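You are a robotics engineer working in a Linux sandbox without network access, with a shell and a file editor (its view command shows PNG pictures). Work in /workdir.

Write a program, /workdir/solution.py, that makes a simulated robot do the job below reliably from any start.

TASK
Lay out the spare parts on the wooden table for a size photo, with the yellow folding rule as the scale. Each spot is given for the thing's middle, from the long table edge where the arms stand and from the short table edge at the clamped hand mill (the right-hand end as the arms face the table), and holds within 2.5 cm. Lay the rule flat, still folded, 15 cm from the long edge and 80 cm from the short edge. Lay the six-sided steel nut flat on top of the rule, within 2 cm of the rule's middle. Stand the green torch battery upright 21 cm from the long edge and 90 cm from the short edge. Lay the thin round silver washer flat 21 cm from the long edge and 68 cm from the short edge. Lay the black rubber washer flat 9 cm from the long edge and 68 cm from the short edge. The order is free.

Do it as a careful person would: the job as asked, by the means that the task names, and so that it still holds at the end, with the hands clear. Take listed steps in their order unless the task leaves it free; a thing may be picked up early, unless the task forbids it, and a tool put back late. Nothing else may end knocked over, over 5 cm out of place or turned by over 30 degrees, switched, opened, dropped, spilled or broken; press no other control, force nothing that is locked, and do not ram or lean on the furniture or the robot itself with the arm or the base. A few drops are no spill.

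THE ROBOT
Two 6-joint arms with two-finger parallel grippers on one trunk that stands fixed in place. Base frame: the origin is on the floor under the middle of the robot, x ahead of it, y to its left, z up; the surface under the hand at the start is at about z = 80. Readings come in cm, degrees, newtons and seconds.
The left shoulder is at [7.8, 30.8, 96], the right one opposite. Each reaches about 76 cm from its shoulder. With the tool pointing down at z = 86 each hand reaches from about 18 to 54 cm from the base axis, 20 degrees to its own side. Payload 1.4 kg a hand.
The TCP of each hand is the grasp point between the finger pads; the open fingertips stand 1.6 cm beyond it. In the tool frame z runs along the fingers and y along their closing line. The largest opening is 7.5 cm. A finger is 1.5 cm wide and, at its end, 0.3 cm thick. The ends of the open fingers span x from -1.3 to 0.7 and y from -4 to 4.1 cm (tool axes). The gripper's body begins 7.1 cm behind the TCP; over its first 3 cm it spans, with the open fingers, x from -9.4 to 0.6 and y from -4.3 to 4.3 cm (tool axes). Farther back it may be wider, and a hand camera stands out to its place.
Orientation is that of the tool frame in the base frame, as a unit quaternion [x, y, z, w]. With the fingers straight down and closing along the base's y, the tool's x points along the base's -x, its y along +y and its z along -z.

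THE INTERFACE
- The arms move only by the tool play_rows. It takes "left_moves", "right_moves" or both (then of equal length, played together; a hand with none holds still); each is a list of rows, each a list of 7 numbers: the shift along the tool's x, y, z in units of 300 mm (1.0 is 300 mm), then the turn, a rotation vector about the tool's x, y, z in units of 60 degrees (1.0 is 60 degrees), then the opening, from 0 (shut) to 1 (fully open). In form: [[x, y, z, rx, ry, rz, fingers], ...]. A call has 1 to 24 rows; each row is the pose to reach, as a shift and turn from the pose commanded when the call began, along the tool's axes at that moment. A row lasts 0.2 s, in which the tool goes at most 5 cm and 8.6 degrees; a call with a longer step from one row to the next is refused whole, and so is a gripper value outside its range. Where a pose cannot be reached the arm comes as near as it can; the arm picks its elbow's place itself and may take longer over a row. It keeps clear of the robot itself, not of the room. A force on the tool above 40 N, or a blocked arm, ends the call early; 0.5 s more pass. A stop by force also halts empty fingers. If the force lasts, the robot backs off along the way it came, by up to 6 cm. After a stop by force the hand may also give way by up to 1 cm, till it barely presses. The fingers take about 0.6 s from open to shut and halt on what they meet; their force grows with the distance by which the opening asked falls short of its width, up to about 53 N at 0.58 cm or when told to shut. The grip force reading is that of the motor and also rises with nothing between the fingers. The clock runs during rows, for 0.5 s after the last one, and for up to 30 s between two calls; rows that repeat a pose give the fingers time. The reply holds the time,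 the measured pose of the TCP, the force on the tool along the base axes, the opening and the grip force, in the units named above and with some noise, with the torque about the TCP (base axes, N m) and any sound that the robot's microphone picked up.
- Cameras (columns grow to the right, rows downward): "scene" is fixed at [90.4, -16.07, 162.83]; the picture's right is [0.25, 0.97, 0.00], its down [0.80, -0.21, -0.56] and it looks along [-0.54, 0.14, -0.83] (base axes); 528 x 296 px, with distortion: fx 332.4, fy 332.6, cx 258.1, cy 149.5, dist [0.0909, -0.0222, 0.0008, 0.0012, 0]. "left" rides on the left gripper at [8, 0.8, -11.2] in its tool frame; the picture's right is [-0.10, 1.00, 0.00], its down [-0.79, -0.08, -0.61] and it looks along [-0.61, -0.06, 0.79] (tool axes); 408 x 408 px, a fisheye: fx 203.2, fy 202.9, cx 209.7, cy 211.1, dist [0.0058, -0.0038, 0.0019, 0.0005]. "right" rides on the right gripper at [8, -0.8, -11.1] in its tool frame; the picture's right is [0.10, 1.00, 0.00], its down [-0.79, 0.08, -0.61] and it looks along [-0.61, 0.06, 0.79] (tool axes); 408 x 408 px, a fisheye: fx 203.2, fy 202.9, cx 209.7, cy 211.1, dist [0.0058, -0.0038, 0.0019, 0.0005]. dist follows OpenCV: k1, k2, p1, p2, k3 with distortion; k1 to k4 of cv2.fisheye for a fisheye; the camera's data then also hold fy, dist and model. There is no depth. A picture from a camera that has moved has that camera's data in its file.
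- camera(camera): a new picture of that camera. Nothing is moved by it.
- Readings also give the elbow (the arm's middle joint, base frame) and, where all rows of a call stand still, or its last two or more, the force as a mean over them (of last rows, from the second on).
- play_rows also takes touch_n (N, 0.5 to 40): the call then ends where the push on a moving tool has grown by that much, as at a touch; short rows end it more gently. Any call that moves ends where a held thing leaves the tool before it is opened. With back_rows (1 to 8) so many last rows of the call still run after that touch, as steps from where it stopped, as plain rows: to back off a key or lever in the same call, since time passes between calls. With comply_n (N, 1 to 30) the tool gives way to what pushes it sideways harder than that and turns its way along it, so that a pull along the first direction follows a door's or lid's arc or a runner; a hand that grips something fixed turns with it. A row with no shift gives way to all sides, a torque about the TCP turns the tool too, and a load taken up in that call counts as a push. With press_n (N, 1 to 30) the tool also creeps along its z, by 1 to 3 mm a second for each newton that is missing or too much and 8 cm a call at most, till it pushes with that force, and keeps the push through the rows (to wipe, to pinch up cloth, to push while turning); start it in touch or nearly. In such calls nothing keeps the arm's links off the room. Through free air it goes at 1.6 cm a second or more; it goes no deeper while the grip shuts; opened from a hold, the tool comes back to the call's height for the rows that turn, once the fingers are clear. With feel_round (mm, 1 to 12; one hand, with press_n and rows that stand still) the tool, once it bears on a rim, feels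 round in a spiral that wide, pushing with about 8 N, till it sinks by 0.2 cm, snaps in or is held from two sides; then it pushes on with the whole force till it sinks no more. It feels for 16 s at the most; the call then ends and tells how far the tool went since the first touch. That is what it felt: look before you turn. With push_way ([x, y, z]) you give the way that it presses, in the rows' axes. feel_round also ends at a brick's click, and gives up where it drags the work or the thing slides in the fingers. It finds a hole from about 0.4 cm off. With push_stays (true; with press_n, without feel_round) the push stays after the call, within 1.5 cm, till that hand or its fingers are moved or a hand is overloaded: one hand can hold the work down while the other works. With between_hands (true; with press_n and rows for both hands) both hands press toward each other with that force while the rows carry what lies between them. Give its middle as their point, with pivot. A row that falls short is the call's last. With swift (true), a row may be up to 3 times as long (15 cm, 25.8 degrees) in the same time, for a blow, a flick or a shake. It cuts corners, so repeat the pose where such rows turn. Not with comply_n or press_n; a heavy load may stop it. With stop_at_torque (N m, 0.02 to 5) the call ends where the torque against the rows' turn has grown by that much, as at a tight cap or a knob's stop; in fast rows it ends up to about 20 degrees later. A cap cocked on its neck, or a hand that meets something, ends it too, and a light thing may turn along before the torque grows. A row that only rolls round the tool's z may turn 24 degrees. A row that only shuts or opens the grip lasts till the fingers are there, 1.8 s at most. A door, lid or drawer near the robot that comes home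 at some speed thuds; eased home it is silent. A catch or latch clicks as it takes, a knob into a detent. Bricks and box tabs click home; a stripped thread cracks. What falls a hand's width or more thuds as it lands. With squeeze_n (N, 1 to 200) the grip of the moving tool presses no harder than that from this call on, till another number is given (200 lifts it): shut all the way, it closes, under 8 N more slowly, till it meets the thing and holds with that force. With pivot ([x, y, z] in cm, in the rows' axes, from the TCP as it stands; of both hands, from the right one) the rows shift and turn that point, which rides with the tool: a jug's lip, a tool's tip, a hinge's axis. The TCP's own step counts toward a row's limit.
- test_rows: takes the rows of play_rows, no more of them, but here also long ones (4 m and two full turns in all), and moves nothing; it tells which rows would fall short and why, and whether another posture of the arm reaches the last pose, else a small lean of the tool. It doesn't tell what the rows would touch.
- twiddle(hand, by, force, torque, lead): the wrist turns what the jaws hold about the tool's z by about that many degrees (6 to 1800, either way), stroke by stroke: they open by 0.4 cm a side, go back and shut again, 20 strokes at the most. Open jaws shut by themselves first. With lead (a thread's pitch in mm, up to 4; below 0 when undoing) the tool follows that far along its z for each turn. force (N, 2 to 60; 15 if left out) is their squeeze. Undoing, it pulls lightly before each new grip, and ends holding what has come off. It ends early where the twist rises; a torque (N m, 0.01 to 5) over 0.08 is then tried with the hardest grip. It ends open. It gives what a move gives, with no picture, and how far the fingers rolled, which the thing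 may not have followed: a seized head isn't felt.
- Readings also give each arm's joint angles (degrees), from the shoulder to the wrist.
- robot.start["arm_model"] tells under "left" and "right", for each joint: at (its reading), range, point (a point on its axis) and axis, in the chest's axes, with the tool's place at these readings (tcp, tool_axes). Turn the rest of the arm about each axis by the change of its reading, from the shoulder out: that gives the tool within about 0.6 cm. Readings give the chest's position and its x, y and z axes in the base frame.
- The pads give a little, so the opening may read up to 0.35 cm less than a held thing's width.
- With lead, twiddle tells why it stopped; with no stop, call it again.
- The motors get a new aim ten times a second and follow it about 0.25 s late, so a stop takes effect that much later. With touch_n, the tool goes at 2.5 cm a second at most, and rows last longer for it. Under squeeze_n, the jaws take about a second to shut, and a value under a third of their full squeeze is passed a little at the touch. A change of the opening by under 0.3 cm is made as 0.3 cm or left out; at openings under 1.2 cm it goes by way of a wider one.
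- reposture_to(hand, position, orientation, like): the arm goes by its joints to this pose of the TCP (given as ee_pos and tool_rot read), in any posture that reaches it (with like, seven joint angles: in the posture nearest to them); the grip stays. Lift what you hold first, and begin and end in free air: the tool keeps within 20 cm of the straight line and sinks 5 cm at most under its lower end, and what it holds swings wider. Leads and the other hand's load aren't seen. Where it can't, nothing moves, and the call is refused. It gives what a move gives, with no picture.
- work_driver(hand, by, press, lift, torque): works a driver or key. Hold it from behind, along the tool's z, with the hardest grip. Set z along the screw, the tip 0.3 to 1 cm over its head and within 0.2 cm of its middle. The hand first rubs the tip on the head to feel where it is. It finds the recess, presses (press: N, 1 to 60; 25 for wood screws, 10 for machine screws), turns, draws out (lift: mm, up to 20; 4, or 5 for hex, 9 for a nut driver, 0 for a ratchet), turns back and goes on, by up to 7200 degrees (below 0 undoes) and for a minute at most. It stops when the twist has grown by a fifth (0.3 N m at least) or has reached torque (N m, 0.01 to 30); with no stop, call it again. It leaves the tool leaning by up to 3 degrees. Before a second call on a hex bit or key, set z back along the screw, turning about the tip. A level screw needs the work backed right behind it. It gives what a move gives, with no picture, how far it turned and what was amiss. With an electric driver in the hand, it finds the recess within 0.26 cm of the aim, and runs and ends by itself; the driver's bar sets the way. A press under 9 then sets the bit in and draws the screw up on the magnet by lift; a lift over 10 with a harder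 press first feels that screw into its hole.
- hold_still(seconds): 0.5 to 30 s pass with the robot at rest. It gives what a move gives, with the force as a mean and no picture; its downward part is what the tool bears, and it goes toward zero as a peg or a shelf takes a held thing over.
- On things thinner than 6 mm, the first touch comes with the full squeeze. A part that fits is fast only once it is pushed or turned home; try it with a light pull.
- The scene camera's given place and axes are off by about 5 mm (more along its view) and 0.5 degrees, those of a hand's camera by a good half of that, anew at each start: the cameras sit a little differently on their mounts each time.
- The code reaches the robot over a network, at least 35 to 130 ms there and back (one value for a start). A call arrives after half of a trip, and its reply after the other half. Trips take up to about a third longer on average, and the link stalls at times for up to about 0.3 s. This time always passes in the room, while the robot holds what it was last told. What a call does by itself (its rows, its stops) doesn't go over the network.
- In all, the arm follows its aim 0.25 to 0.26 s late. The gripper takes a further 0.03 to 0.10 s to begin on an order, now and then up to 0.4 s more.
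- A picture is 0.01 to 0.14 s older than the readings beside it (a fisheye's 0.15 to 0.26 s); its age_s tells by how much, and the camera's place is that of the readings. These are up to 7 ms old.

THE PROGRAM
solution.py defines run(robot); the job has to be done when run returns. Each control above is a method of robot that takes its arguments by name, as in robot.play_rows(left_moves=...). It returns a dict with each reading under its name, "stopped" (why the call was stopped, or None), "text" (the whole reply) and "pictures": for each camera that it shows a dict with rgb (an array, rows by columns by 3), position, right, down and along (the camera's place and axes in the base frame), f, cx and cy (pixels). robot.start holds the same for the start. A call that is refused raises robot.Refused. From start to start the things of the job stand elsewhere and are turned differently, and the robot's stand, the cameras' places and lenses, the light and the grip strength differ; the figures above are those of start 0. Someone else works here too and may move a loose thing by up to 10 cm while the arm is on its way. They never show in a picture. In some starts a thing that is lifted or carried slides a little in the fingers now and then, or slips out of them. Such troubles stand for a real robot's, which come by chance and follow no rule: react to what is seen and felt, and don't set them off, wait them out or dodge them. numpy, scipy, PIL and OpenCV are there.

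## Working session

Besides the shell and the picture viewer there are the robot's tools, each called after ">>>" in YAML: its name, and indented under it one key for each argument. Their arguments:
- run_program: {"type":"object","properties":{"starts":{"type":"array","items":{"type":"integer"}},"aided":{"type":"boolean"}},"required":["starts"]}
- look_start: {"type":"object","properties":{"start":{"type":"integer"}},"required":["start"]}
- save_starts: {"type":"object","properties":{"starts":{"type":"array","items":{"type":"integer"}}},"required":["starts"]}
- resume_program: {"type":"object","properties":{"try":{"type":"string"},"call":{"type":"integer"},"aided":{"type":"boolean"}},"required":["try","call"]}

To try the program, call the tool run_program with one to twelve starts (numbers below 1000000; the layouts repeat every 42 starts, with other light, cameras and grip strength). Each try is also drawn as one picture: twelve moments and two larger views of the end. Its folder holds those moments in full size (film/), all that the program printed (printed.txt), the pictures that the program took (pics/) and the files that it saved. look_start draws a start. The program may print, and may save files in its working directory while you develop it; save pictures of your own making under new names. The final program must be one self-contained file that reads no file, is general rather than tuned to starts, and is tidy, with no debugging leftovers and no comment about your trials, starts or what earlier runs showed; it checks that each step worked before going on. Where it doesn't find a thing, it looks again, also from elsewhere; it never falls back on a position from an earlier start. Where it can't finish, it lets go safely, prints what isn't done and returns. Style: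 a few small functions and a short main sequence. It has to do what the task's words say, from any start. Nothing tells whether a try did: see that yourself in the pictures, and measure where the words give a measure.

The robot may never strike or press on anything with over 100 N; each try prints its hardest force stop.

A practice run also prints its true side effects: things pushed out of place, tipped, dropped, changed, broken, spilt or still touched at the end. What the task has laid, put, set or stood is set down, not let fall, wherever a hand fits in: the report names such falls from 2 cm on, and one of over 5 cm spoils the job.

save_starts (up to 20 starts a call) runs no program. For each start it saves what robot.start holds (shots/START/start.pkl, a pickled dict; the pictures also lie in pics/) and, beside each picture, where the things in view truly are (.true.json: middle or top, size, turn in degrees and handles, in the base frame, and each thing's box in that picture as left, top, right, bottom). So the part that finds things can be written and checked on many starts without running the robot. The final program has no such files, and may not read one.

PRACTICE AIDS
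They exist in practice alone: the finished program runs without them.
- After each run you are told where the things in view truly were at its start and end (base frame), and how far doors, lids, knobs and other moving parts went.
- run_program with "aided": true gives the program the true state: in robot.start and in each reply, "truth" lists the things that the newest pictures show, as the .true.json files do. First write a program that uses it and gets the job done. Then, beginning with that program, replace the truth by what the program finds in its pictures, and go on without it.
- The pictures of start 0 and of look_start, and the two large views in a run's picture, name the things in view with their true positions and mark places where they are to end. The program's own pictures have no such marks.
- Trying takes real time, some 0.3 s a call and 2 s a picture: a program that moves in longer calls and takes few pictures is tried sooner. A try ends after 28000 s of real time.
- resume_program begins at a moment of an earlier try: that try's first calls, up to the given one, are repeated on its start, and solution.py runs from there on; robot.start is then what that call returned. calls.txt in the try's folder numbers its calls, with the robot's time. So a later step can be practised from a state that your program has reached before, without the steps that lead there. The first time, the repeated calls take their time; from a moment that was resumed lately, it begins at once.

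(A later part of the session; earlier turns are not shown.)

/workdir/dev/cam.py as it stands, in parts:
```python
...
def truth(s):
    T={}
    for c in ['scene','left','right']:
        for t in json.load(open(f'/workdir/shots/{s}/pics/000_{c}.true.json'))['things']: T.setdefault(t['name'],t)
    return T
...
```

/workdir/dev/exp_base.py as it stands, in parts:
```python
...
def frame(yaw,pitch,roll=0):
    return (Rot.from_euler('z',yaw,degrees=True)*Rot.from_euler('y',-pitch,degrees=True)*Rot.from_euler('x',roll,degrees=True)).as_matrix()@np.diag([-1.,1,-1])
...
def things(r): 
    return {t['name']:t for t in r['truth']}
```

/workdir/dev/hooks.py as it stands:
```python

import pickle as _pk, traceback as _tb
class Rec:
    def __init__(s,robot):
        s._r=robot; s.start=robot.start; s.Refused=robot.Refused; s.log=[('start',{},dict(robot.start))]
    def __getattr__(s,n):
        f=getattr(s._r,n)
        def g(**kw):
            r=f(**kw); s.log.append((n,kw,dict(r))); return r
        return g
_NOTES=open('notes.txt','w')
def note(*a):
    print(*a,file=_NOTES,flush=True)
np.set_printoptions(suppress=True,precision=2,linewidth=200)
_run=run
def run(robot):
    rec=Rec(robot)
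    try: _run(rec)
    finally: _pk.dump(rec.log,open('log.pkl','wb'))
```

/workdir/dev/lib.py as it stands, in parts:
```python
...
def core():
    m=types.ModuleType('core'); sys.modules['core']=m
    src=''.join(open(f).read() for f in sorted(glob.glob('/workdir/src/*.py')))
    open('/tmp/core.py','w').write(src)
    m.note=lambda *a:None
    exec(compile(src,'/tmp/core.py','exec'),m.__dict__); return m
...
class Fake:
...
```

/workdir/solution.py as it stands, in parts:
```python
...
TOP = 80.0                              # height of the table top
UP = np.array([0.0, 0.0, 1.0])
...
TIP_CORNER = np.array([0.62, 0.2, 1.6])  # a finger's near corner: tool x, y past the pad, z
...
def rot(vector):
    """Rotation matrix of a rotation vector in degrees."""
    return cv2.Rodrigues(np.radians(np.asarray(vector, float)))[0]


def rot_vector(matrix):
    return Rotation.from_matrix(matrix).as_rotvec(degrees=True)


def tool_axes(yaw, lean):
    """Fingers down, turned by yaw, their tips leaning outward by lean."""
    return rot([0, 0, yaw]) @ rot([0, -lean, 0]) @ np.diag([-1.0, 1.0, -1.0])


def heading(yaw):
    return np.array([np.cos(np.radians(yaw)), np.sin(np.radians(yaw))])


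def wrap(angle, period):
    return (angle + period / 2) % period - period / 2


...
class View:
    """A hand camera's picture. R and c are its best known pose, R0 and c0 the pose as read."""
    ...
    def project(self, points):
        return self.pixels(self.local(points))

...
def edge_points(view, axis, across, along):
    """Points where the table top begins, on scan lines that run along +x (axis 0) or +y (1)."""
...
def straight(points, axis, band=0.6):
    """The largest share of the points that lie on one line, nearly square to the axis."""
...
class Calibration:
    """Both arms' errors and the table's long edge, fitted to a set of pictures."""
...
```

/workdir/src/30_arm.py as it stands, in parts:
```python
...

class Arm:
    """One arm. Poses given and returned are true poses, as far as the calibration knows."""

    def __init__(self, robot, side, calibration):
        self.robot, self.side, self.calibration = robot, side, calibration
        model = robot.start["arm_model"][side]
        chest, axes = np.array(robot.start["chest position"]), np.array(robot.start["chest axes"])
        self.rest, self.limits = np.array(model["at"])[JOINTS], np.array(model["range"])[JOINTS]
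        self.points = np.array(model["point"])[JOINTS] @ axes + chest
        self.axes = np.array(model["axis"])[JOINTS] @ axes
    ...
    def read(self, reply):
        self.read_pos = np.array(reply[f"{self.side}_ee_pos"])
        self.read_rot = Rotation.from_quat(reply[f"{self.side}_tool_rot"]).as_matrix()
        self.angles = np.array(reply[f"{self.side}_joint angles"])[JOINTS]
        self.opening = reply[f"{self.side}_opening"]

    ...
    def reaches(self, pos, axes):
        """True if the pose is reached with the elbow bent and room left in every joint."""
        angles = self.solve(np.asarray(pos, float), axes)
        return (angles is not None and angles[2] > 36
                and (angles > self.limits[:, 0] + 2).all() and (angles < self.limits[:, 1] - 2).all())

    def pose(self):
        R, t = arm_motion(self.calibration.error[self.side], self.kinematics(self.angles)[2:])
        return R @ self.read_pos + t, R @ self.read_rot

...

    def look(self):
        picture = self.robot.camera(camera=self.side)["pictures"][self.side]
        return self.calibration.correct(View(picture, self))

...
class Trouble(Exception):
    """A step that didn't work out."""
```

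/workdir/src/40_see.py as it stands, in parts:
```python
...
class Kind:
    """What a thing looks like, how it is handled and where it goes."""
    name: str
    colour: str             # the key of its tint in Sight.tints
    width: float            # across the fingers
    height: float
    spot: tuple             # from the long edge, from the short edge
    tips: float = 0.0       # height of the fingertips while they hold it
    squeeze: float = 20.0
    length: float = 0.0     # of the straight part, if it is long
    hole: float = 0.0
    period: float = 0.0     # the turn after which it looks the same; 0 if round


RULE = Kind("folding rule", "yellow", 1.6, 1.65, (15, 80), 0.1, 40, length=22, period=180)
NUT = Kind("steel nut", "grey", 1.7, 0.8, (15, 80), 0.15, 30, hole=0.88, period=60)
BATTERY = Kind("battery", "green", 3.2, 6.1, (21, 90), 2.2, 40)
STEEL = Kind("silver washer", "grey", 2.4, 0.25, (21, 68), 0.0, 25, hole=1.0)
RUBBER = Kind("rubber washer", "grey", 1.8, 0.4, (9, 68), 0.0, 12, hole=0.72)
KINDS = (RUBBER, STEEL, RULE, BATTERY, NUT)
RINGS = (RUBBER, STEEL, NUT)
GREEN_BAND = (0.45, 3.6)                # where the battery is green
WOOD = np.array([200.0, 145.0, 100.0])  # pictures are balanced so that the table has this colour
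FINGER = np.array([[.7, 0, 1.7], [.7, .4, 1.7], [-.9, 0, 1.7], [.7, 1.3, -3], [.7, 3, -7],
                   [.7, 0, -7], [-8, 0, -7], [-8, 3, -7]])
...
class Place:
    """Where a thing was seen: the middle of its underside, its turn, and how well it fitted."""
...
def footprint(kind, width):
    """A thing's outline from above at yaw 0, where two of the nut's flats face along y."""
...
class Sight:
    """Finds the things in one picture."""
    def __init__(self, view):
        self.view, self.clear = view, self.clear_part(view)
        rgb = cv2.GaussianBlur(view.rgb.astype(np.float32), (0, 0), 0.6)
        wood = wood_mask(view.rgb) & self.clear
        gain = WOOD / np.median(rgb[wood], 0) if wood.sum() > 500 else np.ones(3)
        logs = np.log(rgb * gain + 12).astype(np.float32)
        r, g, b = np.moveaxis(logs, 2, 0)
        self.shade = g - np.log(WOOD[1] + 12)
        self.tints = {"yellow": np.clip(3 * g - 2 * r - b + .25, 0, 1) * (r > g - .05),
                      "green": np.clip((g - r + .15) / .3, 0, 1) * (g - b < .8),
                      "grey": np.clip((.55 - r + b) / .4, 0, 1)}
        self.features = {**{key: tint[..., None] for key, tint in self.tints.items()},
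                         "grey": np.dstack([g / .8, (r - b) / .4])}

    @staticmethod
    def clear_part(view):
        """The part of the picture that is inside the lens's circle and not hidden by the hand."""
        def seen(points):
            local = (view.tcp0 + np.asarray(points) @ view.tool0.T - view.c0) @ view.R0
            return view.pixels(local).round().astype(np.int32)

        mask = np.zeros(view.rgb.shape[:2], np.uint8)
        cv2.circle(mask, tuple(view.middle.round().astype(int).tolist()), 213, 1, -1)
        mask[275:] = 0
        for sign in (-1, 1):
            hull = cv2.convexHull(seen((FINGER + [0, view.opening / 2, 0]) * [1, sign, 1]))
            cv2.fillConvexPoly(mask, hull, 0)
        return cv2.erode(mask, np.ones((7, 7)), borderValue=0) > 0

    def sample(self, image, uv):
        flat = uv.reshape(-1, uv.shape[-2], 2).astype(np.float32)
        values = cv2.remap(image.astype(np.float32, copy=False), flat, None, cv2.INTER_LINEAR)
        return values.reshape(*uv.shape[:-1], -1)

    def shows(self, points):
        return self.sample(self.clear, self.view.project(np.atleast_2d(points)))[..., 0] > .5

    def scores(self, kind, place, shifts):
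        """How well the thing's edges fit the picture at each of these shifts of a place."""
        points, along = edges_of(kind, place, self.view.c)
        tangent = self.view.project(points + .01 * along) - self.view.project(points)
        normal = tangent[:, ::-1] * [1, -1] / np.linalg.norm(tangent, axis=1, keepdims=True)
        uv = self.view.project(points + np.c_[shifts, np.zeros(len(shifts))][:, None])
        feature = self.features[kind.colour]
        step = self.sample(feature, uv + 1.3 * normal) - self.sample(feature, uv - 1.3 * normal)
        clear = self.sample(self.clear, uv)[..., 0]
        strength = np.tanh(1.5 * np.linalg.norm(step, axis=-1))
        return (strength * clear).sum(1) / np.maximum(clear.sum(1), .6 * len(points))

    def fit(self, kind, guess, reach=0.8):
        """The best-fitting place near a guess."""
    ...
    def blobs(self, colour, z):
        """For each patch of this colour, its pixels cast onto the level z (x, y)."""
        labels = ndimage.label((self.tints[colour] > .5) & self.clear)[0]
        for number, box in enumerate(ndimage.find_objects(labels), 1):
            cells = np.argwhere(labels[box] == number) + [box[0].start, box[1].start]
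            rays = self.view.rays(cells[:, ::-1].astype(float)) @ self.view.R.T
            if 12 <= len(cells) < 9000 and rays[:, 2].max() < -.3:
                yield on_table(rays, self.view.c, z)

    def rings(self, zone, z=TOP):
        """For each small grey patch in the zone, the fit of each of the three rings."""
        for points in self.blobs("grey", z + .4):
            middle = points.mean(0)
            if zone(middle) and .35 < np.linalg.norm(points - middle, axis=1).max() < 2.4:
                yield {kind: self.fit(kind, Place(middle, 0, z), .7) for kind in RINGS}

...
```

```bash
cd /workdir; python3 - <<'E'
s=open('src/40_see.py').read()
a=s.index('        self.shade = g'); b=s.index('    @staticmethod')
s=s[:a]+'''        self.shade = g - np.log(WOOD[1] + 12)
        lime = 2 * g - r - b
        self.masks = {"yellow": (lime > .3) & (r - g > .02) & (r - g < .36) & (g - b > .5),
                      "green": (lime > .22) & (r - g < .1) & (g - b < .62) & (self.shade < -.5),
                      "grey": (r - b < .35) & (lime < .22)}
        self.features = {"yellow": lime[..., None] / .55, "green": lime[..., None] / .4,
                         "grey": np.dstack([g / .8, (r - b) / .4])}

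'''+s[b:]
s=s.replace('the key of its tint in Sight.tints','the key of its mask in Sight.masks').replace(', 213, 1, -1)',', 228, 1, -1)')
s=s.replace("np.tanh(1.5 * np.linalg.norm(step, axis=-1))","np.sqrt(np.linalg.norm(step, axis=-1) + .05) - np.sqrt(.05)")
s=s.replace("(self.tints[colour] > .5) & self.clear","self.masks[colour] & self.clear")
a=s.index('    def rings(self')
s=s[:a]+'''    def around(self, image, place, radius, height):
        """The image's values on a level circle about a place, where the picture shows it."""
        circle = place.xy + radius * heading(np.arange(0, 360, 15)).T
        points = np.c_[circle, np.full(len(circle), place.z + height)]
        return self.sample(image, self.view.project(points))[self.shows(points), 0]

    def ring_at(self, xy, z=TOP):
        """Fits the three rings near a point. Each place's score says how likely it is that kind."""
        fits = {kind: self.fit(kind, Place(xy, 0, z), .7) for kind in RINGS}
        larger = (fits[STEEL].score - max(fits[RUBBER].score, fits[NUT].score)) / .08
        kind = STEEL if larger > 0 else max((RUBBER, NUT), key=lambda k: fits[k].score)
        best, middle = fits[kind], (kind.width + kind.hole) / 4
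        face = self.around(self.masks["grey"], best, middle, kind.height)
        beside = self.around(self.masks["grey"], best, kind.width / 2 + .7, kind.height / 2)
        if (min(len(face), len(beside)) < 16 or face.mean() < .7 or beside.mean() > .3
                or best.score < .45):
            return None
        darker = (-.42 - self.around(self.shade, best, middle, kind.height).mean()) / .15
        self.debug = (fits[RUBBER].score, fits[STEEL].score, fits[NUT].score, face.mean(), beside.mean(), darker)
        likely = {STEEL: larger, RUBBER: min(-larger, darker), NUT: min(-larger, max(-darker, -.3))}
        return {k: Place(fits[k].xy, fits[k].yaw, z, np.clip(likely[k], -1, 1)) for k in RINGS}

    def rings(self, zone):
        for points in self.blobs("grey", TOP + .4):
            middle = points.mean(0)
            if zone(middle) and .35 < np.linalg.norm(points - middle, axis=1).max() < 2.4:
                yield self.ring_at(middle)

    def rules(self, zone):
        for points in self.blobs("yellow", TOP + 1):
            middle = points.mean(0)
            axes = np.linalg.eigh(np.cov(points.T))[1]
            (left, back), (right, front) = np.percentile((points - middle) @ axes, [.5, 99.5], 0)
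            if zone(middle) and right - left < 5.5 and 9 < front - back < RULE.length + 4:
                yaw = np.degrees(np.arctan2(axes[1, 1], axes[0, 1]))
                ends = (back + RULE.length / 2, front - RULE.length / 2)
                fits = [self.fit(RULE, Place(middle + axes[:, 1] * end, yaw), 1.2) for end in ends]
                yield max(fits, key=lambda place: place.score)

    def batteries(self, zone):
        for points in self.blobs("green", TOP + np.mean(GREEN_BAND)):
            middle = points.mean(0)
            away = (middle - self.view.c[:2]) / np.linalg.norm(middle - self.view.c[:2])
            if zone(middle) and 1 < np.linalg.norm(points - middle, axis=1).max() < 6:
                yield self.fit(BATTERY, Place(middle + 1.2 * away), 1.2)

    def candidates(self, kind, zone):
        """Places in the zone at which this kind may be, each scored from -1 to 1."""
        def near(xy):
            return zone(xy) and self.sharpness(xy) > .012

        if kind in RINGS:
            return [fits[kind] for fits in self.rings(near) if fits]
        found = self.rules(near) if kind is RULE else self.batteries(near)
        return [Place(p.xy, p.yaw, p.z, min(1, (p.score - .3) / .15)) for p in found if p.score > .3]

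    def sharpness(self, xy):
        """Radians of view per centimetre of table, in the worse direction."""
        height = self.view.c[2] - TOP
        return height / (np.sum((xy - self.view.c[:2]) ** 2) + height ** 2)

'''
open('src/40_see.py','w').write(s)
s=open('src/30_arm.py').read()
s=s.replace('''    def look(self):''','''    def within_reach(self, pos, axes):
        """The position, drawn toward the shoulder as far as need be."""
        pos, inward = np.array(pos, float), -np.r_[heading(self.bearing(pos)), 0]
        for _ in range(30):
            if self.reaches(pos, axes):
                break
            pos += inward
        return pos

    def travel(self, pos, axes, opening=None):
        """Goes to a pose with an empty hand: up, across above the things, and down."""
        here, turned = self.pose()
        pos = self.within_reach(pos, axes)
        if np.linalg.norm((pos - here)[:2]) > 3 or np.linalg.norm(rot_vector(axes @ turned.T)) > 20:
            if here[2] < TRAVEL_Z - 1.5:
                self.move(self.within_reach(np.r_[here[:2], TRAVEL_Z], turned), turned)
            if pos[2] < TRAVEL_Z - 1.5:
                self.move(self.within_reach(np.r_[pos[:2], TRAVEL_Z], axes), axes, opening, 22)
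        if self.move(pos, axes, opening, 22 if pos[2] > TRAVEL_Z - 1.5 else 10, settle=1):
            raise Trouble(f"the {self.side} hand was stopped on its way")

    def park(self):
        side = 1 if self.side == "left" else -1
        pos = np.array([self.base[0] + 22, self.base[1] + 4 * side, TOP + 20])
        if np.linalg.norm(self.pose()[0] - pos) > 4:
            self.travel(pos, tool_axes(0, 0))

    def look(self):''')
s=s.replace('''
class Arm:''','''
TRAVEL_Z = TOP + 11     # the tool's height at which an empty hand clears all the things


class Arm:''')
open('src/30_arm.py','w').write(s)
E
cat > src/50_table.py <<'E'

# ---------------------------------------------------------------- the table and what lies on it

# Poses for looking: x past the long edge, y, height over the table, yaw, lean.
CORNER_LOOKS = [(1, -48, 20, -35, 0), (3, -42, 15, -50, 10), (-2, -58, 23, -45, 0)]
LOOKS = {"right": [(10, -36, 13, 0, 10), (22, -29, 12, 5, 25), (3, -24, 11, 20, 0),
                   (17, -12, 14, 30, 20), (5, -6, 17, -10, 5)],
         "left": [(9, 36, 17, 5, 10), (21, 25, 14, -10, 25), (4, 20, 14, 15, 0),
                  (13, 8, 13, -35, 15), (4, 2, 17, -45, 5)]}


class Table:
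    """The two arms at the table, its edges, and where each thing was last seen."""

    def __init__(self, robot):
        self.calibration = Calibration()
        self.arms = {side: Arm(robot, side, self.calibration) for side in ("right", "left")}
        self.first_views = [View(robot.start["pictures"][side], arm) for side, arm in self.arms.items()]
        self.corner, self.places = None, {}

    def use(self, side):
        """That arm, with the other one out of its way."""
        self.arms["left" if side == "right" else "right"].park()
        return self.arms[side]

    def look_from(self, side, look, opening=2.5):
        x, y, height, yaw, lean = look
        arm = self.use(side)
        arm.travel([self.calibration.edge_x + x, y, TOP + height], tool_axes(yaw, lean), opening)
        return arm.look()

    def find_long_edge(self):
        def measure(view):
            points = straight(edge_points(view, 0, np.arange(18, 55, .05),
                                          view.c[1] + np.arange(-24, 25, 3.0)), 0)
            return [np.median(points[:, 0])] if len(points) >= 9 else []

        found = [x for view in self.first_views for x in measure(view)]
        for arm in self.arms.values():
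            if not found:
                arm.travel([*(arm.base + [28, 0]), TOP + 20], tool_axes(0, 0))
                found = measure(arm.look())
        if not found:
            raise Trouble("the table's long edge isn't in sight")
        self.calibration.edge_x = np.mean(found)

    def find_short_edge(self, views):
        """The right-hand edge, as soon as two pictures agree on it."""
        found, spare = [], CORNER_LOOKS[::-1]
        while views or spare:
            view = views.pop() if views else self.look_from("right", spare.pop(0))
            points = straight(edge_points(view, 1, view.c[1] + np.arange(-62, -5, .1),
                                          self.calibration.edge_x + np.arange(1, 9.5, .7)), 1)
            if len(points) >= 7:
                y = np.median(points[:, 1])
                close = [other for other in found if abs(other - y) < 1.2]
                if close:
                    return (y + close[0]) / 2
                found.append(y)
        raise Trouble("the table's short edge isn't in sight")

    def survey(self):
        """Calibrates the arms, measures the table's corner and looks for all the things."""
        self.find_long_edge()
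        self.arms["left"].park()
        corner_views = [self.look_from("right", look) for look in CORNER_LOOKS[:2]]
        views = self.first_views + corner_views
        for side, looks in LOOKS.items():
            views += [self.look_from(side, look, (2, 7.5, 4)[i % 3]) for i, look in enumerate(looks)]
        self.calibration.fit(views)
        self.corner = np.array([self.calibration.edge_x, self.find_short_edge(corner_views)])
        sights = [Sight(view) for view in views]
        for kind in (RULE, BATTERY, STEEL, RUBBER, NUT):
            self.pick_out(kind, sights)
        note("survey", self.corner, self.calibration.matched, self.calibration.error, {k.name: p for k, p in self.places.items()})

    def pick_out(self, kind, sights):
        """Notes the likeliest place of a thing in these pictures; False if there is none."""
        taken = [place.xy for other, place in self.places.items()
                 if other is not kind and other in RINGS and kind in RINGS]

        def zone(xy):
            x, y = xy - self.corner
            return 0 < x < 42 and 20 < y < 135 and all(np.hypot(*(xy - t)) > 1.2 for t in taken)

        seen = [(sight.sharpness(place.xy), place)
                for sight in sights for place in sight.candidates(kind, zone)]
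        groups = [[(w, p) for w, p in seen if np.linalg.norm(p.xy - place.xy) < 1.5]
                  for _, place in seen]
        group = max(groups, key=lambda g: sum(w * p.score for w, p in g), default=[])
        if sum(w * p.score for w, p in group) <= 0:
            return False
        self.places[kind] = max(group, key=lambda item: item[0] * (1.5 + item[1].score))[1]
        return True

    def search(self, kind):
        """Looks for a thing from ever farther places, beginning where it last was."""
        last = self.places.pop(kind, None)
        near = last.xy if last else self.corner + kind.spot
        side = min(self.arms, key=lambda s: np.linalg.norm(self.arms[s].base - near))
        looks = [(side, (near[0] - self.corner[0] + ahead, near[1], 14,
                         self.arms[side].bearing(near), 15)) for ahead in (9, 0)]
        others = [(s, look) for s in LOOKS for look in LOOKS[s]]
        looks += sorted(others, key=lambda item: (item[0] != side, abs(item[1][1] - near[1])))
        sights = []
        for side, look in looks:
            sights.append(Sight(self.look_from(side, look)))
            if len(sights) > 1 and self.pick_out(kind, sights):
                return
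        raise Trouble(f"the {kind.name} is nowhere in sight")

    def confirm(self, kind, sight):
        """Measures a thing anew where it is thought to be; False if it isn't there."""
        last = self.places[kind]
        if kind in RINGS:
            fits = sight.ring_at(last.xy, last.z)
            found = [fits[kind]] if fits and (fits[STEEL].score > 0) == (kind is STEEL) else []
        else:
            found = sight.candidates(kind, lambda xy: np.linalg.norm(xy - last.xy) < 2 + kind.length / 2)
        note("confirm", kind.name, found, getattr(sight, "debug", None))
        if found:
            self.places[kind] = max(found, key=lambda place: place.score)
        return bool(found)

    def goal(self, kind):
        if kind is NUT:
            return Place(self.places[RULE].xy, self.places[RULE].yaw, TOP + RULE.height)
        return Place(self.corner + kind.spot)

    def done(self, kind):
        if kind not in self.places or (kind is NUT and not self.done(RULE)):
            return False
        place, goal = self.places[kind], self.goal(kind)
        miss = place.xy - goal.xy
        on_rule = abs(miss @ heading(goal.yaw + 90)) < .5 if kind is NUT else True
        return on_rule and place.z == goal.z and np.linalg.norm(miss) < (1.2 if kind is NUT else 1.4)

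E
cat > src/60_plan.py <<'E'

# ---------------------------------------------------------------- planning a move

ROOM = 0.5      # least room between the hand or its load and another thing


@dataclass
class Hold:
    """A pose of the hand round a thing, the room that it leaves, and what is nearest."""
    pos: np.ndarray
    axes: np.ndarray
    yaw: float
    place: Place
    room: float = 0.0
    nearest: Kind = None
    cost: float = 0.0


def open_width(kind):
    return kind.width + (2.2 if kind is BATTERY else 1.5)


def hold_at(kind, place, yaw, lean):
    """The pose with the thing between the fingertips; if they lean, a flat one is at their corners."""
    axes = tool_axes(yaw, lean)
    inset = .4 * (kind.height - kind.tips) / max(np.sin(np.radians(lean)), .01)
    pinch = [-.4, 0, 0] if kind is BATTERY else TIP_CORNER * [1, 0, 1] - [min(.75, inset), 0, 0]
    height = place.z + kind.tips - (axes @ (TIP_CORNER * [1, 0, 1]))[2]
    return Hold(np.r_[place.xy - (axes @ pinch)[:2], height], axes, yaw, place)


def hand_points(opening):
    """Points on the fingers' edges and round the camera, in the tool frame."""
    rails = [np.linspace(FINGER[a], FINGER[b], 9) for a, b in ((0, 5), (1, 4), (2, 6), (2, 7))]
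    finger = np.concatenate(rails) + [0, opening / 2, 0]
    camera = [9, 0, -12.3] + 2.8 * np.r_[np.eye(3), -np.eye(3)]
    return np.r_[finger, finger * [1, -1, 1], camera]


def body_points(kind, place):
    """Points round a thing's underside."""
    outline = footprint(kind, kind.width)[0]
    if kind.length:
        outline = np.r_[outline, outline[::-1] * [.55, 1]]
    return np.c_[outline, np.zeros(len(outline))] @ rot([0, 0, place.yaw]).T + np.r_[place.xy, place.z]


def room_round(points, others):
    """The least distance from the points to the other things, and the thing that it is to."""
    least = (9.0, None)
    for kind, place in others.items():
        offset, along = points[:, :2] - place.xy, heading(place.yaw)
        offset -= np.clip(offset @ along, -kind.length / 2 + .4, kind.length / 2 - .4)[:, None] * along * bool(kind.length)
        gap = np.maximum(np.linalg.norm(offset, axis=1) - kind.width * .55,
                         points[:, 2] - place.z - kind.height)
        least = min(least, (gap.min(), kind), key=lambda item: item[0])
    return least


def best_hold(arm, kind, place, lean, others, setting):
    """The best reachable pose for taking a thing from a place, or for setting it there."""
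    bearing = arm.bearing(place.xy)
    if kind.period and not setting:
        yaws = bearing + wrap(place.yaw + np.arange(0, 180, kind.period) - bearing, 180)
    elif kind is RULE:
        yaws = np.arange(-45, 46, 7.5)
    else:
        yaws = bearing + np.arange(-90, 91, 15)
    holds, hand = [], hand_points(open_width(kind))
    below = {k: p for k, p in others.items() if p.z + k.height > place.z + .01}
    for yaw in yaws:
        hold = hold_at(kind, Place(place.xy, yaw, place.z), yaw, lean)
        points = hold.pos + hand @ hold.axes.T
        if setting:
            points = np.r_[points, body_points(kind, hold.place)]
        hold.room, hold.nearest = room_round(points, below)
        hold.cost = abs(yaw - bearing) / 60 + 3 * max(0, 1.5 - hold.room) + 20 * (hold.room < ROOM)
        if setting and (kind is RULE or place.z > TOP):
            hold.cost += abs(wrap(yaw - place.yaw, 180)) / 40
        holds.append(hold)
    for hold in sorted(holds, key=lambda h: h.cost):
        if arm.reaches(hold.pos + 2.5 * UP, hold.axes):
            return hold
    return None


def plan_move(table, kind, goal):
    """(arm, hold for taking, hold for setting) with the most room and least lean, or None."""
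    others = {k: p for k, p in table.places.items() if k is not kind}
    start, best, least = table.places[kind], None, np.inf
    for arm in table.arms.values():
        span = max(np.linalg.norm(place.xy - arm.base) for place in (start, goal))
        for lean in range(10 if kind is BATTERY else 0, 44, 4):
            if lean / 6 > least or span > 49 + .45 * lean:
                continue
            take = best_hold(arm, kind, start, lean, others, False)
            put = take and best_hold(arm, kind, goal, lean, others, True)
            if put and take.cost + put.cost + lean / 6 < least:
                best, least = (arm, take, put), take.cost + put.cost + lean / 6
    return best


def free_spot(table, kind):
    """A place near a thing that is clear of the other things and of all their spots."""
    others = {k: p for k, p in table.places.items() if k is not kind}
    spots = {k: Place(table.corner + k.spot) for k in KINDS if k is not kind and k is not NUT}
    grid = [table.corner + (x, y) for x in range(5, 25, 2) for y in range(50, 118, 2)]
    here = table.places[kind].xy
    for xy in sorted(grid, key=lambda xy: np.linalg.norm(xy - here)):
        points = body_points(kind, Place(xy))
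        if (np.linalg.norm(xy - here) > 4 and room_round(points, others)[0] > 5.5
                and room_round(points, spots)[0] > 4):
            plan = plan_move(table, kind, Place(xy))
            if plan and plan[2].room > ROOM:
                return Place(xy)
    raise Trouble(f"no free place for the {kind.name}")


def carry_height(table, kind, take, put):
    """How far over the table the thing has to go to pass the others."""
    others = {k: p for k, p in table.places.items() if k is not kind}
    hand, cloud = hand_points(kind.width), []
    turn = rot_vector(put.axes @ take.axes.T)
    load = body_points(kind, take.place) - take.pos
    for share in np.linspace(0, 1, 25):
        pos = np.r_[(take.pos + share * (put.pos - take.pos))[:2], take.pos[2] - take.place.z + TOP]
        cloud.append(pos + np.r_[hand @ take.axes.T, load] @ rot(share * turn).T)
    cloud = np.concatenate(cloud)
    least = max(take.place.z, put.place.z) - TOP + 1.4
    for height in np.arange(least, 8, .3):
        if room_round(cloud + height * UP, others)[0] > min(1.1, take.room, put.room):
            break
    return height

E
cat > src/70_act.py <<'E'

# ---------------------------------------------------------------- moving a thing

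def lower(arm, hold, press):
    """Comes down onto a pose, making up for the joints' lag; returns the aim that it took."""
    lag = (arm.pose()[0] - hold.pos) * [1, 1, 0] * 0
    for above in (1.3, .5):
        aim = hold.pos + above * UP - lag
        if arm.move(aim, hold.axes, speed=5):
            raise Trouble("the hand was stopped on its way down")
        lag = arm.pose()[0] - aim
        lag[2] = np.clip(lag[2], -.3, .7)
    aim = hold.pos - press * UP - lag
    arm.move(aim, hold.axes, speed=4)
    note("  lowered", arm.pose()[0] - hold.pos, "lag", lag)
    return aim


def rise(arm, axes, height, opening=None):
    """Goes straight up. The joints' lag turns round, so the aim lies a little high and outward."""
    pos = arm.pose()[0]
    aim = pos + .5 * np.r_[heading(arm.bearing(pos)), 0] + (height + .5) * UP
    return arm.move(arm.within_reach(aim, axes), axes, opening, speed=6)


def look_over(table, arm, kind, hold):
    """Hovers over a pose and measures the thing from there."""
    clear = kind.height - kind.tips + 3
    arm.travel(hold.pos + clear * UP, hold.axes, open_width(kind))
    return table.confirm(kind, Sight(arm.look()))


def approach(table, kind, goal):
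    """Brings a hand over the thing, following it if it has been moved; returns the plan."""
    for _ in range(5):
        plan = plan_move(table, kind, goal)
        if plan is None:
            raise Trouble(f"the {kind.name} is out of reach")
        arm, take, put = plan
        table.use(arm.side)
        if not look_over(table, arm, kind, take):
            table.search(kind)
            continue
        place = table.places[kind]
        turn = wrap(place.yaw - take.yaw, kind.period) if kind.period else 0
        if np.linalg.norm(place.xy - take.place.xy) < 1.5 and abs(turn) < 31:
            lean = np.degrees(np.arccos(-take.axes[2, 2]))
            exact = hold_at(kind, place, take.yaw + turn, lean)
            exact.room = take.room
            return arm, exact, put
    raise Trouble(f"the {kind.name} can't be made out from close by")


def holds(arm, kind):
    return kind.width - .55 < arm.opening < kind.width * 1.16 + .1


def let_go(arm, kind, aim, axes):
    arm.move(aim, axes, open_width(kind) + (1 if kind is NUT else 0), settle=1)
    rise(arm, axes, kind.height - kind.tips + 1.5)


def transfer(table, kind, goal):
    """One attempt to take a thing to a goal. Ends with an empty hand and the thing located."""
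    arm, take, put = approach(table, kind, goal)
    note("transfer", kind.name, arm.side, take, put)
    aim = lower(arm, take, .3 if kind.tips == 0 else 0)
    arm.move(aim, take.axes, 0, settle=1, squeeze_n=kind.squeeze)
    pos, axes = arm.pose()
    offset = axes.T @ (np.r_[take.place.xy, take.place.z] - pos) * [1, 0, 1]
    note("  gripped", arm.opening, offset)
    height = carry_height(table, kind, take, put)
    held = holds(arm, kind)
    if held:
        put.pos = np.r_[goal.xy, goal.z] - put.axes @ offset
        over = put.pos + (TOP + height - goal.z) * UP
        held = (not rise(arm, take.axes, TOP + height - take.place.z) and holds(arm, kind)
                and not arm.move(arm.within_reach(over, put.axes), put.axes, speed=10)
                and holds(arm, kind))
        note("  carried", held, height, arm.opening, arm.pose()[0] - over)
    if held:
        aim = lower(arm, put, .15)
        table.places[kind] = Place(goal.xy, put.yaw, goal.z)
        let_go(arm, kind, aim, put.axes)
        found = look_over(table, arm, kind, put)
    else:
        pos, axes = arm.pose()
        let_go(arm, kind, pos, axes)
        table.places[kind].xy, found = pos[:2], False
    if not found:
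        table.search(kind)


def next_move(table):
    """The first open job that has room, or else the clearing away of what is in its way."""
    blocked = None
    for kind in KINDS:
        if kind not in table.places:
            table.search(kind)
        if table.done(kind) or (kind is NUT and not table.done(RULE)):
            continue
        plan = plan_move(table, kind, table.goal(kind))
        if plan is None:
            return kind, free_spot(table, kind)
        tightest = min(plan[1:], key=lambda hold: hold.room)
        if tightest.room >= ROOM:
            return kind, table.goal(kind)
        blocked = blocked or tightest.nearest
    return blocked and (blocked, free_spot(table, blocked))


def inspect(table):
    """Measures all the things once more, with the hand well above them."""
    x, y = table.corner + RULE.spot
    for side, look, kinds in (("left", (22, y + 4, 13, -25, 20), (RULE, BATTERY)),
                              ("right", (22, y - 9, 12, 20, 20), RINGS)):
        sight = Sight(table.look_from(side, look, 7.5))
        for kind in kinds:
            if not table.confirm(kind, sight):
                table.search(kind)


def run(robot):
    table = Table(robot)
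    try:
        table.survey()
        for _ in range(14):
            move = next_move(table)
            if move is None:
                inspect(table)
                move = next_move(table)
            if move is None:
                break
            transfer(table, *move)
    except Trouble as trouble:
        print("Stopped:", trouble)
    for arm in table.arms.values():
        arm.park()
    missing = [kind.name for kind in KINDS if not table.done(kind)]
    print("Not in place: " + ", ".join(missing) if missing else "All five things are in place.")
E
cat > dev/build.sh <<'E'
cd /workdir; cat src/*.py dev/hooks.py > solution.py
E
sh dev/build.sh; cd dev; cat > t_plan.py <<'E'
from lib import *; import cam, time
C=core()
NAMES={C.STEEL:'steel washer',C.RUBBER:'tap washer',C.NUT:'large nut',C.RULE:'folding rule',C.BATTERY:'torch battery'}
for s in map(int,sys.argv[1:]):
    T=cam.truth(s); tb=C.Table(Fake(cam.start(s))); tb.corner=np.array(T['work table']['centre'][:2])-[42.5,80]; tb.calibration.edge_x=tb.corner[0]
    for k,n in NAMES.items(): tb.places[k]=C.Place(np.array(T[n]['centre'][:2]),T[n]['yaw']+(30 if k is C.NUT else 0))
    out=[]; t=time.time()
    for _ in range(9):
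        m=C.next_move(tb)
        if not m: break
        k,g=m; arm,a,b=C.plan_move(tb,k,g); h=C.carry_height(tb,k,a,b)
        out.append(f"{k.name.split()[-1][:3] if k not in (C.STEEL,C.RUBBER) else k.name[:3]}{'' if np.allclose(g.xy,tb.goal(k).xy) else '*'}:{arm.side[0]}{np.degrees(np.arccos(-a.axes[2,2])):.0f} y{a.yaw:.0f}/{b.yaw:.0f} r{min(a.room,b.room):.1f} h{h:.1f}")
        tb.places[k]=C.Place(g.xy,b.yaw,g.z)
    print(s,' | '.join(out),f'{time.time()-t:.0f}s',flush=True)
E
python3 t_plan.py $(seq 0 2 31) > o0.txt & python3 t_plan.py $(seq 1 2 31) > o8.txt; wait; sort -n o0.txt o8.txt
```

```text
0 rub:r0 y17/24 r6.7 h1.4 | sil:r0 y-6/48 r7.4 h1.4 | rul:l12 y-30/0 r6.1 h1.4 | bat:l10 y-8/-27 r4.4 h1.4 | nut:r28 y-3/5 r5.3 h3.1 1s
1 rub:r0 y-10/17 r6.2 h1.4 | sil:r12 y-6/43 r1.9 h1.4 | rul:l20 y-30/-8 r6.1 h1.4 | bat:l18 y-1/-32 r5.3 h1.4 | nut:r8 y49/-1 r2.2 h3.1 2s
2 sil:r16 y24/2 r2.0 h1.4 | rub:r8 y23/22 r2.3 h1.4 | rul:l20 y-30/-8 r5.5 h1.4 | bat:l22 y-6/-25 r5.5 h1.4 | nut:r24 y-10/2 r1.8 h3.1 4s
3 rub:r0 y17/28 r6.7 h1.4 | sil:r20 y1/22 r2.9 h1.4 | rul:l12 y-30/-22 r6.8 h1.4 | bat:l18 y13/-20 r5.8 h1.4 | nut:r20 y-15/6 r4.7 h3.1 4s
4 rub:r0 y11/31 r3.9 h1.4 | sil:r8 y0/24 r5.8 h2.3 | rul:l0 y-30/15 r5.1 h1.4 | bat:l18 y-8/-22 r3.5 h1.4 | nut:r12 y10/24 r3.9 h3.1 2s
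5 rub:r0 y31/31 r8.7 h1.4 | sil:r8 y7/24 r2.9 h1.4 | rul:l0 y-30/15 r8.3 h1.4 | bat:l10 y3/-22 r3.2 h1.4 | nut:r24 y48/24 r2.7 h3.1 1s
6 rub:r0 y18/24 r2.3 h1.4 | sil:r0 y26/48 r2.4 h1.4 | rul:l12 y-30/0 r7.5 h1.4 | bat:l10 y7/-27 r4.4 h1.4 | nut:r4 y93/5 r2.2 h3.1 1s
7 sil:r8 y32/24 r2.7 h1.4 | rub:r0 y40/31 r5.1 h1.4 | rul:l0 y-30/15 r3.6 h1.4 | bat:l10 y-4/-22 r3.2 h1.4 | nut:r12 y-16/24 r3.9 h3.1 2s
8 rub:r0 y16/24 r3.5 h1.4 | sil:r0 y-7/-12 r2.9 h2.3 | rul:l12 y-30/0 r7.5 h1.4 | bat:l10 y2/-27 r4.4 h1.4 | nut:r0 y27/-10 r2.7 h3.1 1s
9 rub:r0 y-49/28 r4.6 h1.4 | sil:r20 y1/22 r6.1 h1.4 | rul:l12 y-30/-15 r6.9 h1.4 | bat:l18 y8/-20 r5.8 h1.4 | nut:r20 y-6/6 r4.7 h3.1 5s
10 rub:r0 y27/24 r9.0 h1.4 | sil:r4 y1/18 r1.5 h1.4 | rul:l12 y-30/0 r4.6 h1.4 | bat:l10 y-8/-27 r4.4 h1.4 | nut:r0 y28/-10 r5.2 h3.1 2s
11 rub:r0 y25/19 r3.5 h1.4 | sil:r24 y11/15 r2.7 h1.4 | rul:l28 y-30/-15 r3.9 h1.4 | bat:l34 y-4/-23 r5.8 h1.4 | nut:r24 y3/-1 r5.1 h3.1 4s
12 rub:r16 y12/19 r3.2 h1.4 | sil:r24 y0/15 r3.8 h1.4 | rul:l28 y-30/-22 r6.6 h1.4 | bat:l34 y1/-23 r5.8 h1.4 | nut:r28 y8/-16 r3.2 h3.1 4s
13 rub:r0 y-1/24 r4.5 h1.4 | sil:r8 y9/18 r4.2 h1.4 | rul:l12 y-30/0 r3.4 h1.4 | bat:l10 y-13/-27 r4.4 h1.4 | nut:r0 y-7/-10 r3.1 h3.1 2s
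14 rub:r16 y7/19 r2.0 h1.4 | sil:r24 y-6/15 r6.0 h1.4 | rul:l28 y-30/-15 r3.6 h1.4 | bat:l34 y3/-23 r5.8 h1.4 | nut:r24 y40/-1 r1.7 h3.1 4s
15 rub:r0 y4/17 r4.2 h1.4 | sil:r0 y-8/13 r7.8 h1.4 | rul:l20 y-30/0 r7.2 h1.4 | bat:l18 y-4/-32 r4.9 h1.4 | nut:r28 y3/-1 r5.3 h3.1 2s
16 rub:r0 y-2/-36 r0.6 h1.7 | sil:r0 y-2/48 r6.4 h1.4 | rul:l12 y-30/0 r7.5 h1.4 | bat:l10 y-3/-27 r4.4 h1.4 | nut:r0 y-55/-10 r0.8 h3.1 1s
17 rub:r0 y3/24 r3.1 h1.4 | sil:r0 y-9/-12 r4.4 h1.4 | rul:l12 y-30/0 r4.7 h1.4 | bat:l10 y-8/-27 r4.4 h1.4 | nut:r0 y-6/-10 r5.5 h3.1 1s
18 rub:r0 y18/37 r2.2 h1.4 | sil:r12 y37/29 r3.7 h1.4 | rul:l0 y-30/0 r3.0 h1.4 | bat:l10 y3/-16 r4.7 h1.4 | nut:r20 y-9/-2 r4.9 h3.1 2s
19 rub:r0 y16/22 r7.8 h1.4 | sil:r16 y-5/17 r2.6 h1.4 | rul:l20 y-30/-8 r7.5 h1.4 | bat:l22 y4/-25 r5.5 h1.4 | nut:r28 y40/2 r2.0 h3.1 3s
20 rub:r0 y-3/-15 r1.6 h1.4 | sil:r12 y2/11 r3.3 h1.4 | rul:l28 y-30/-15 r7.9 h1.4 | bat:l26 y-7/-29 r6.1 h1.4 | nut:r8 y26/-3 r1.8 h3.1 3s
21 rub:r0 y32/24 r4.5 h1.4 | rul:l12 y-30/0 r7.3 h1.4 | bat:l10 y-8/-27 r4.4 h1.4 | nut:r0 y44/-10 r5.5 h3.1 | sil:r0 y-4/48 r4.7 h1.4 1s
22 rub:r0 y13/31 r0.7 h1.4 | sil:r8 y31/24 r1.3 h1.7 | rul:l0 y-30/15 r1.1 h1.4 | bat:l10 y3/-22 r3.2 h1.4 | nut:r12 y75/24 r0.8 h3.1 2s
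23 rub:r0 y-6/24 r2.4 h1.4 | sil:r0 y-6/-12 r3.8 h1.4 | rul:l12 y-30/0 r6.0 h1.4 | bat:l22 y-13/-27 r5.0 h1.4 | nut:r0 y6/-10 r5.5 h3.1 2s
24 rub:r0 y36/24 r2.6 h1.4 | sil:r4 y10/18 r1.5 h2.3 | rul:l12 y-30/0 r7.5 h1.4 | bat:l22 y-11/-27 r5.0 h1.4 | nut:r0 y14/-10 r1.8 h3.1 1s
25 rub:r0 y42/31 r4.6 h1.4 | sil:r8 y22/24 r3.3 h1.4 | rul:l0 y-30/15 r8.3 h1.4 | bat:l10 y8/-22 r3.2 h1.4 | nut:r12 y-12/24 r3.9 h3.1 1s
26 sil:r0 y22/48 r0.6 h1.4 | rub:r0 y60/24 r0.7 h1.4 | rul:l12 y-30/0 r2.1 h1.4 | bat:l10 y-0/-27 r4.4 h1.4 | nut:r16 y68/5 r1.0 h3.1 2s
27 rub:r0 y-24/21 r1.7 h1.7 | sil:r16 y-1/17 r4.7 h1.4 | rul:l20 y-30/-8 r7.1 h1.4 | bat:l22 y-4/-25 r5.5 h1.4 | nut:r24 y-1/2 r3.9 h3.1 3s
28 sil:r0 y15/13 r6.1 h1.4 | rub:r0 y28/17 r5.1 h1.4 | rul:l20 y-30/-8 r7.3 h1.4 | bat:l18 y-10/-32 r5.3 h1.4 | nut:r0 y-2/-1 r4.2 h3.1 3s
29 sil:r0 y103/-12 r1.6 h2.3 | rul:l12 y-30/0 r4.8 h1.4 | bat:l10 y-10/-27 r4.4 h1.4 | nut:r0 y28/-10 r4.2 h3.1 | rub:r0 y-21/24 r3.9 h1.4 2s
30 rub:r0 y29/22 r9.0 h1.4 | sil:r16 y-6/17 r3.6 h2.0 | rul:l20 y-30/-8 r3.6 h1.4 | bat:l22 y-10/-25 r5.5 h1.4 | nut:r12 y-13/17 r3.9 h3.1 3s
31 rub:r0 y30/54 r1.4 h1.4 | sil:r4 y66/18 r1.5 h1.7 | rul:l12 y-30/0 r3.1 h7.4 | bat:l10 y-17/-27 r4.4 h1.4 | nut:r12 y12/5 r2.0 h3.1 2s
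```

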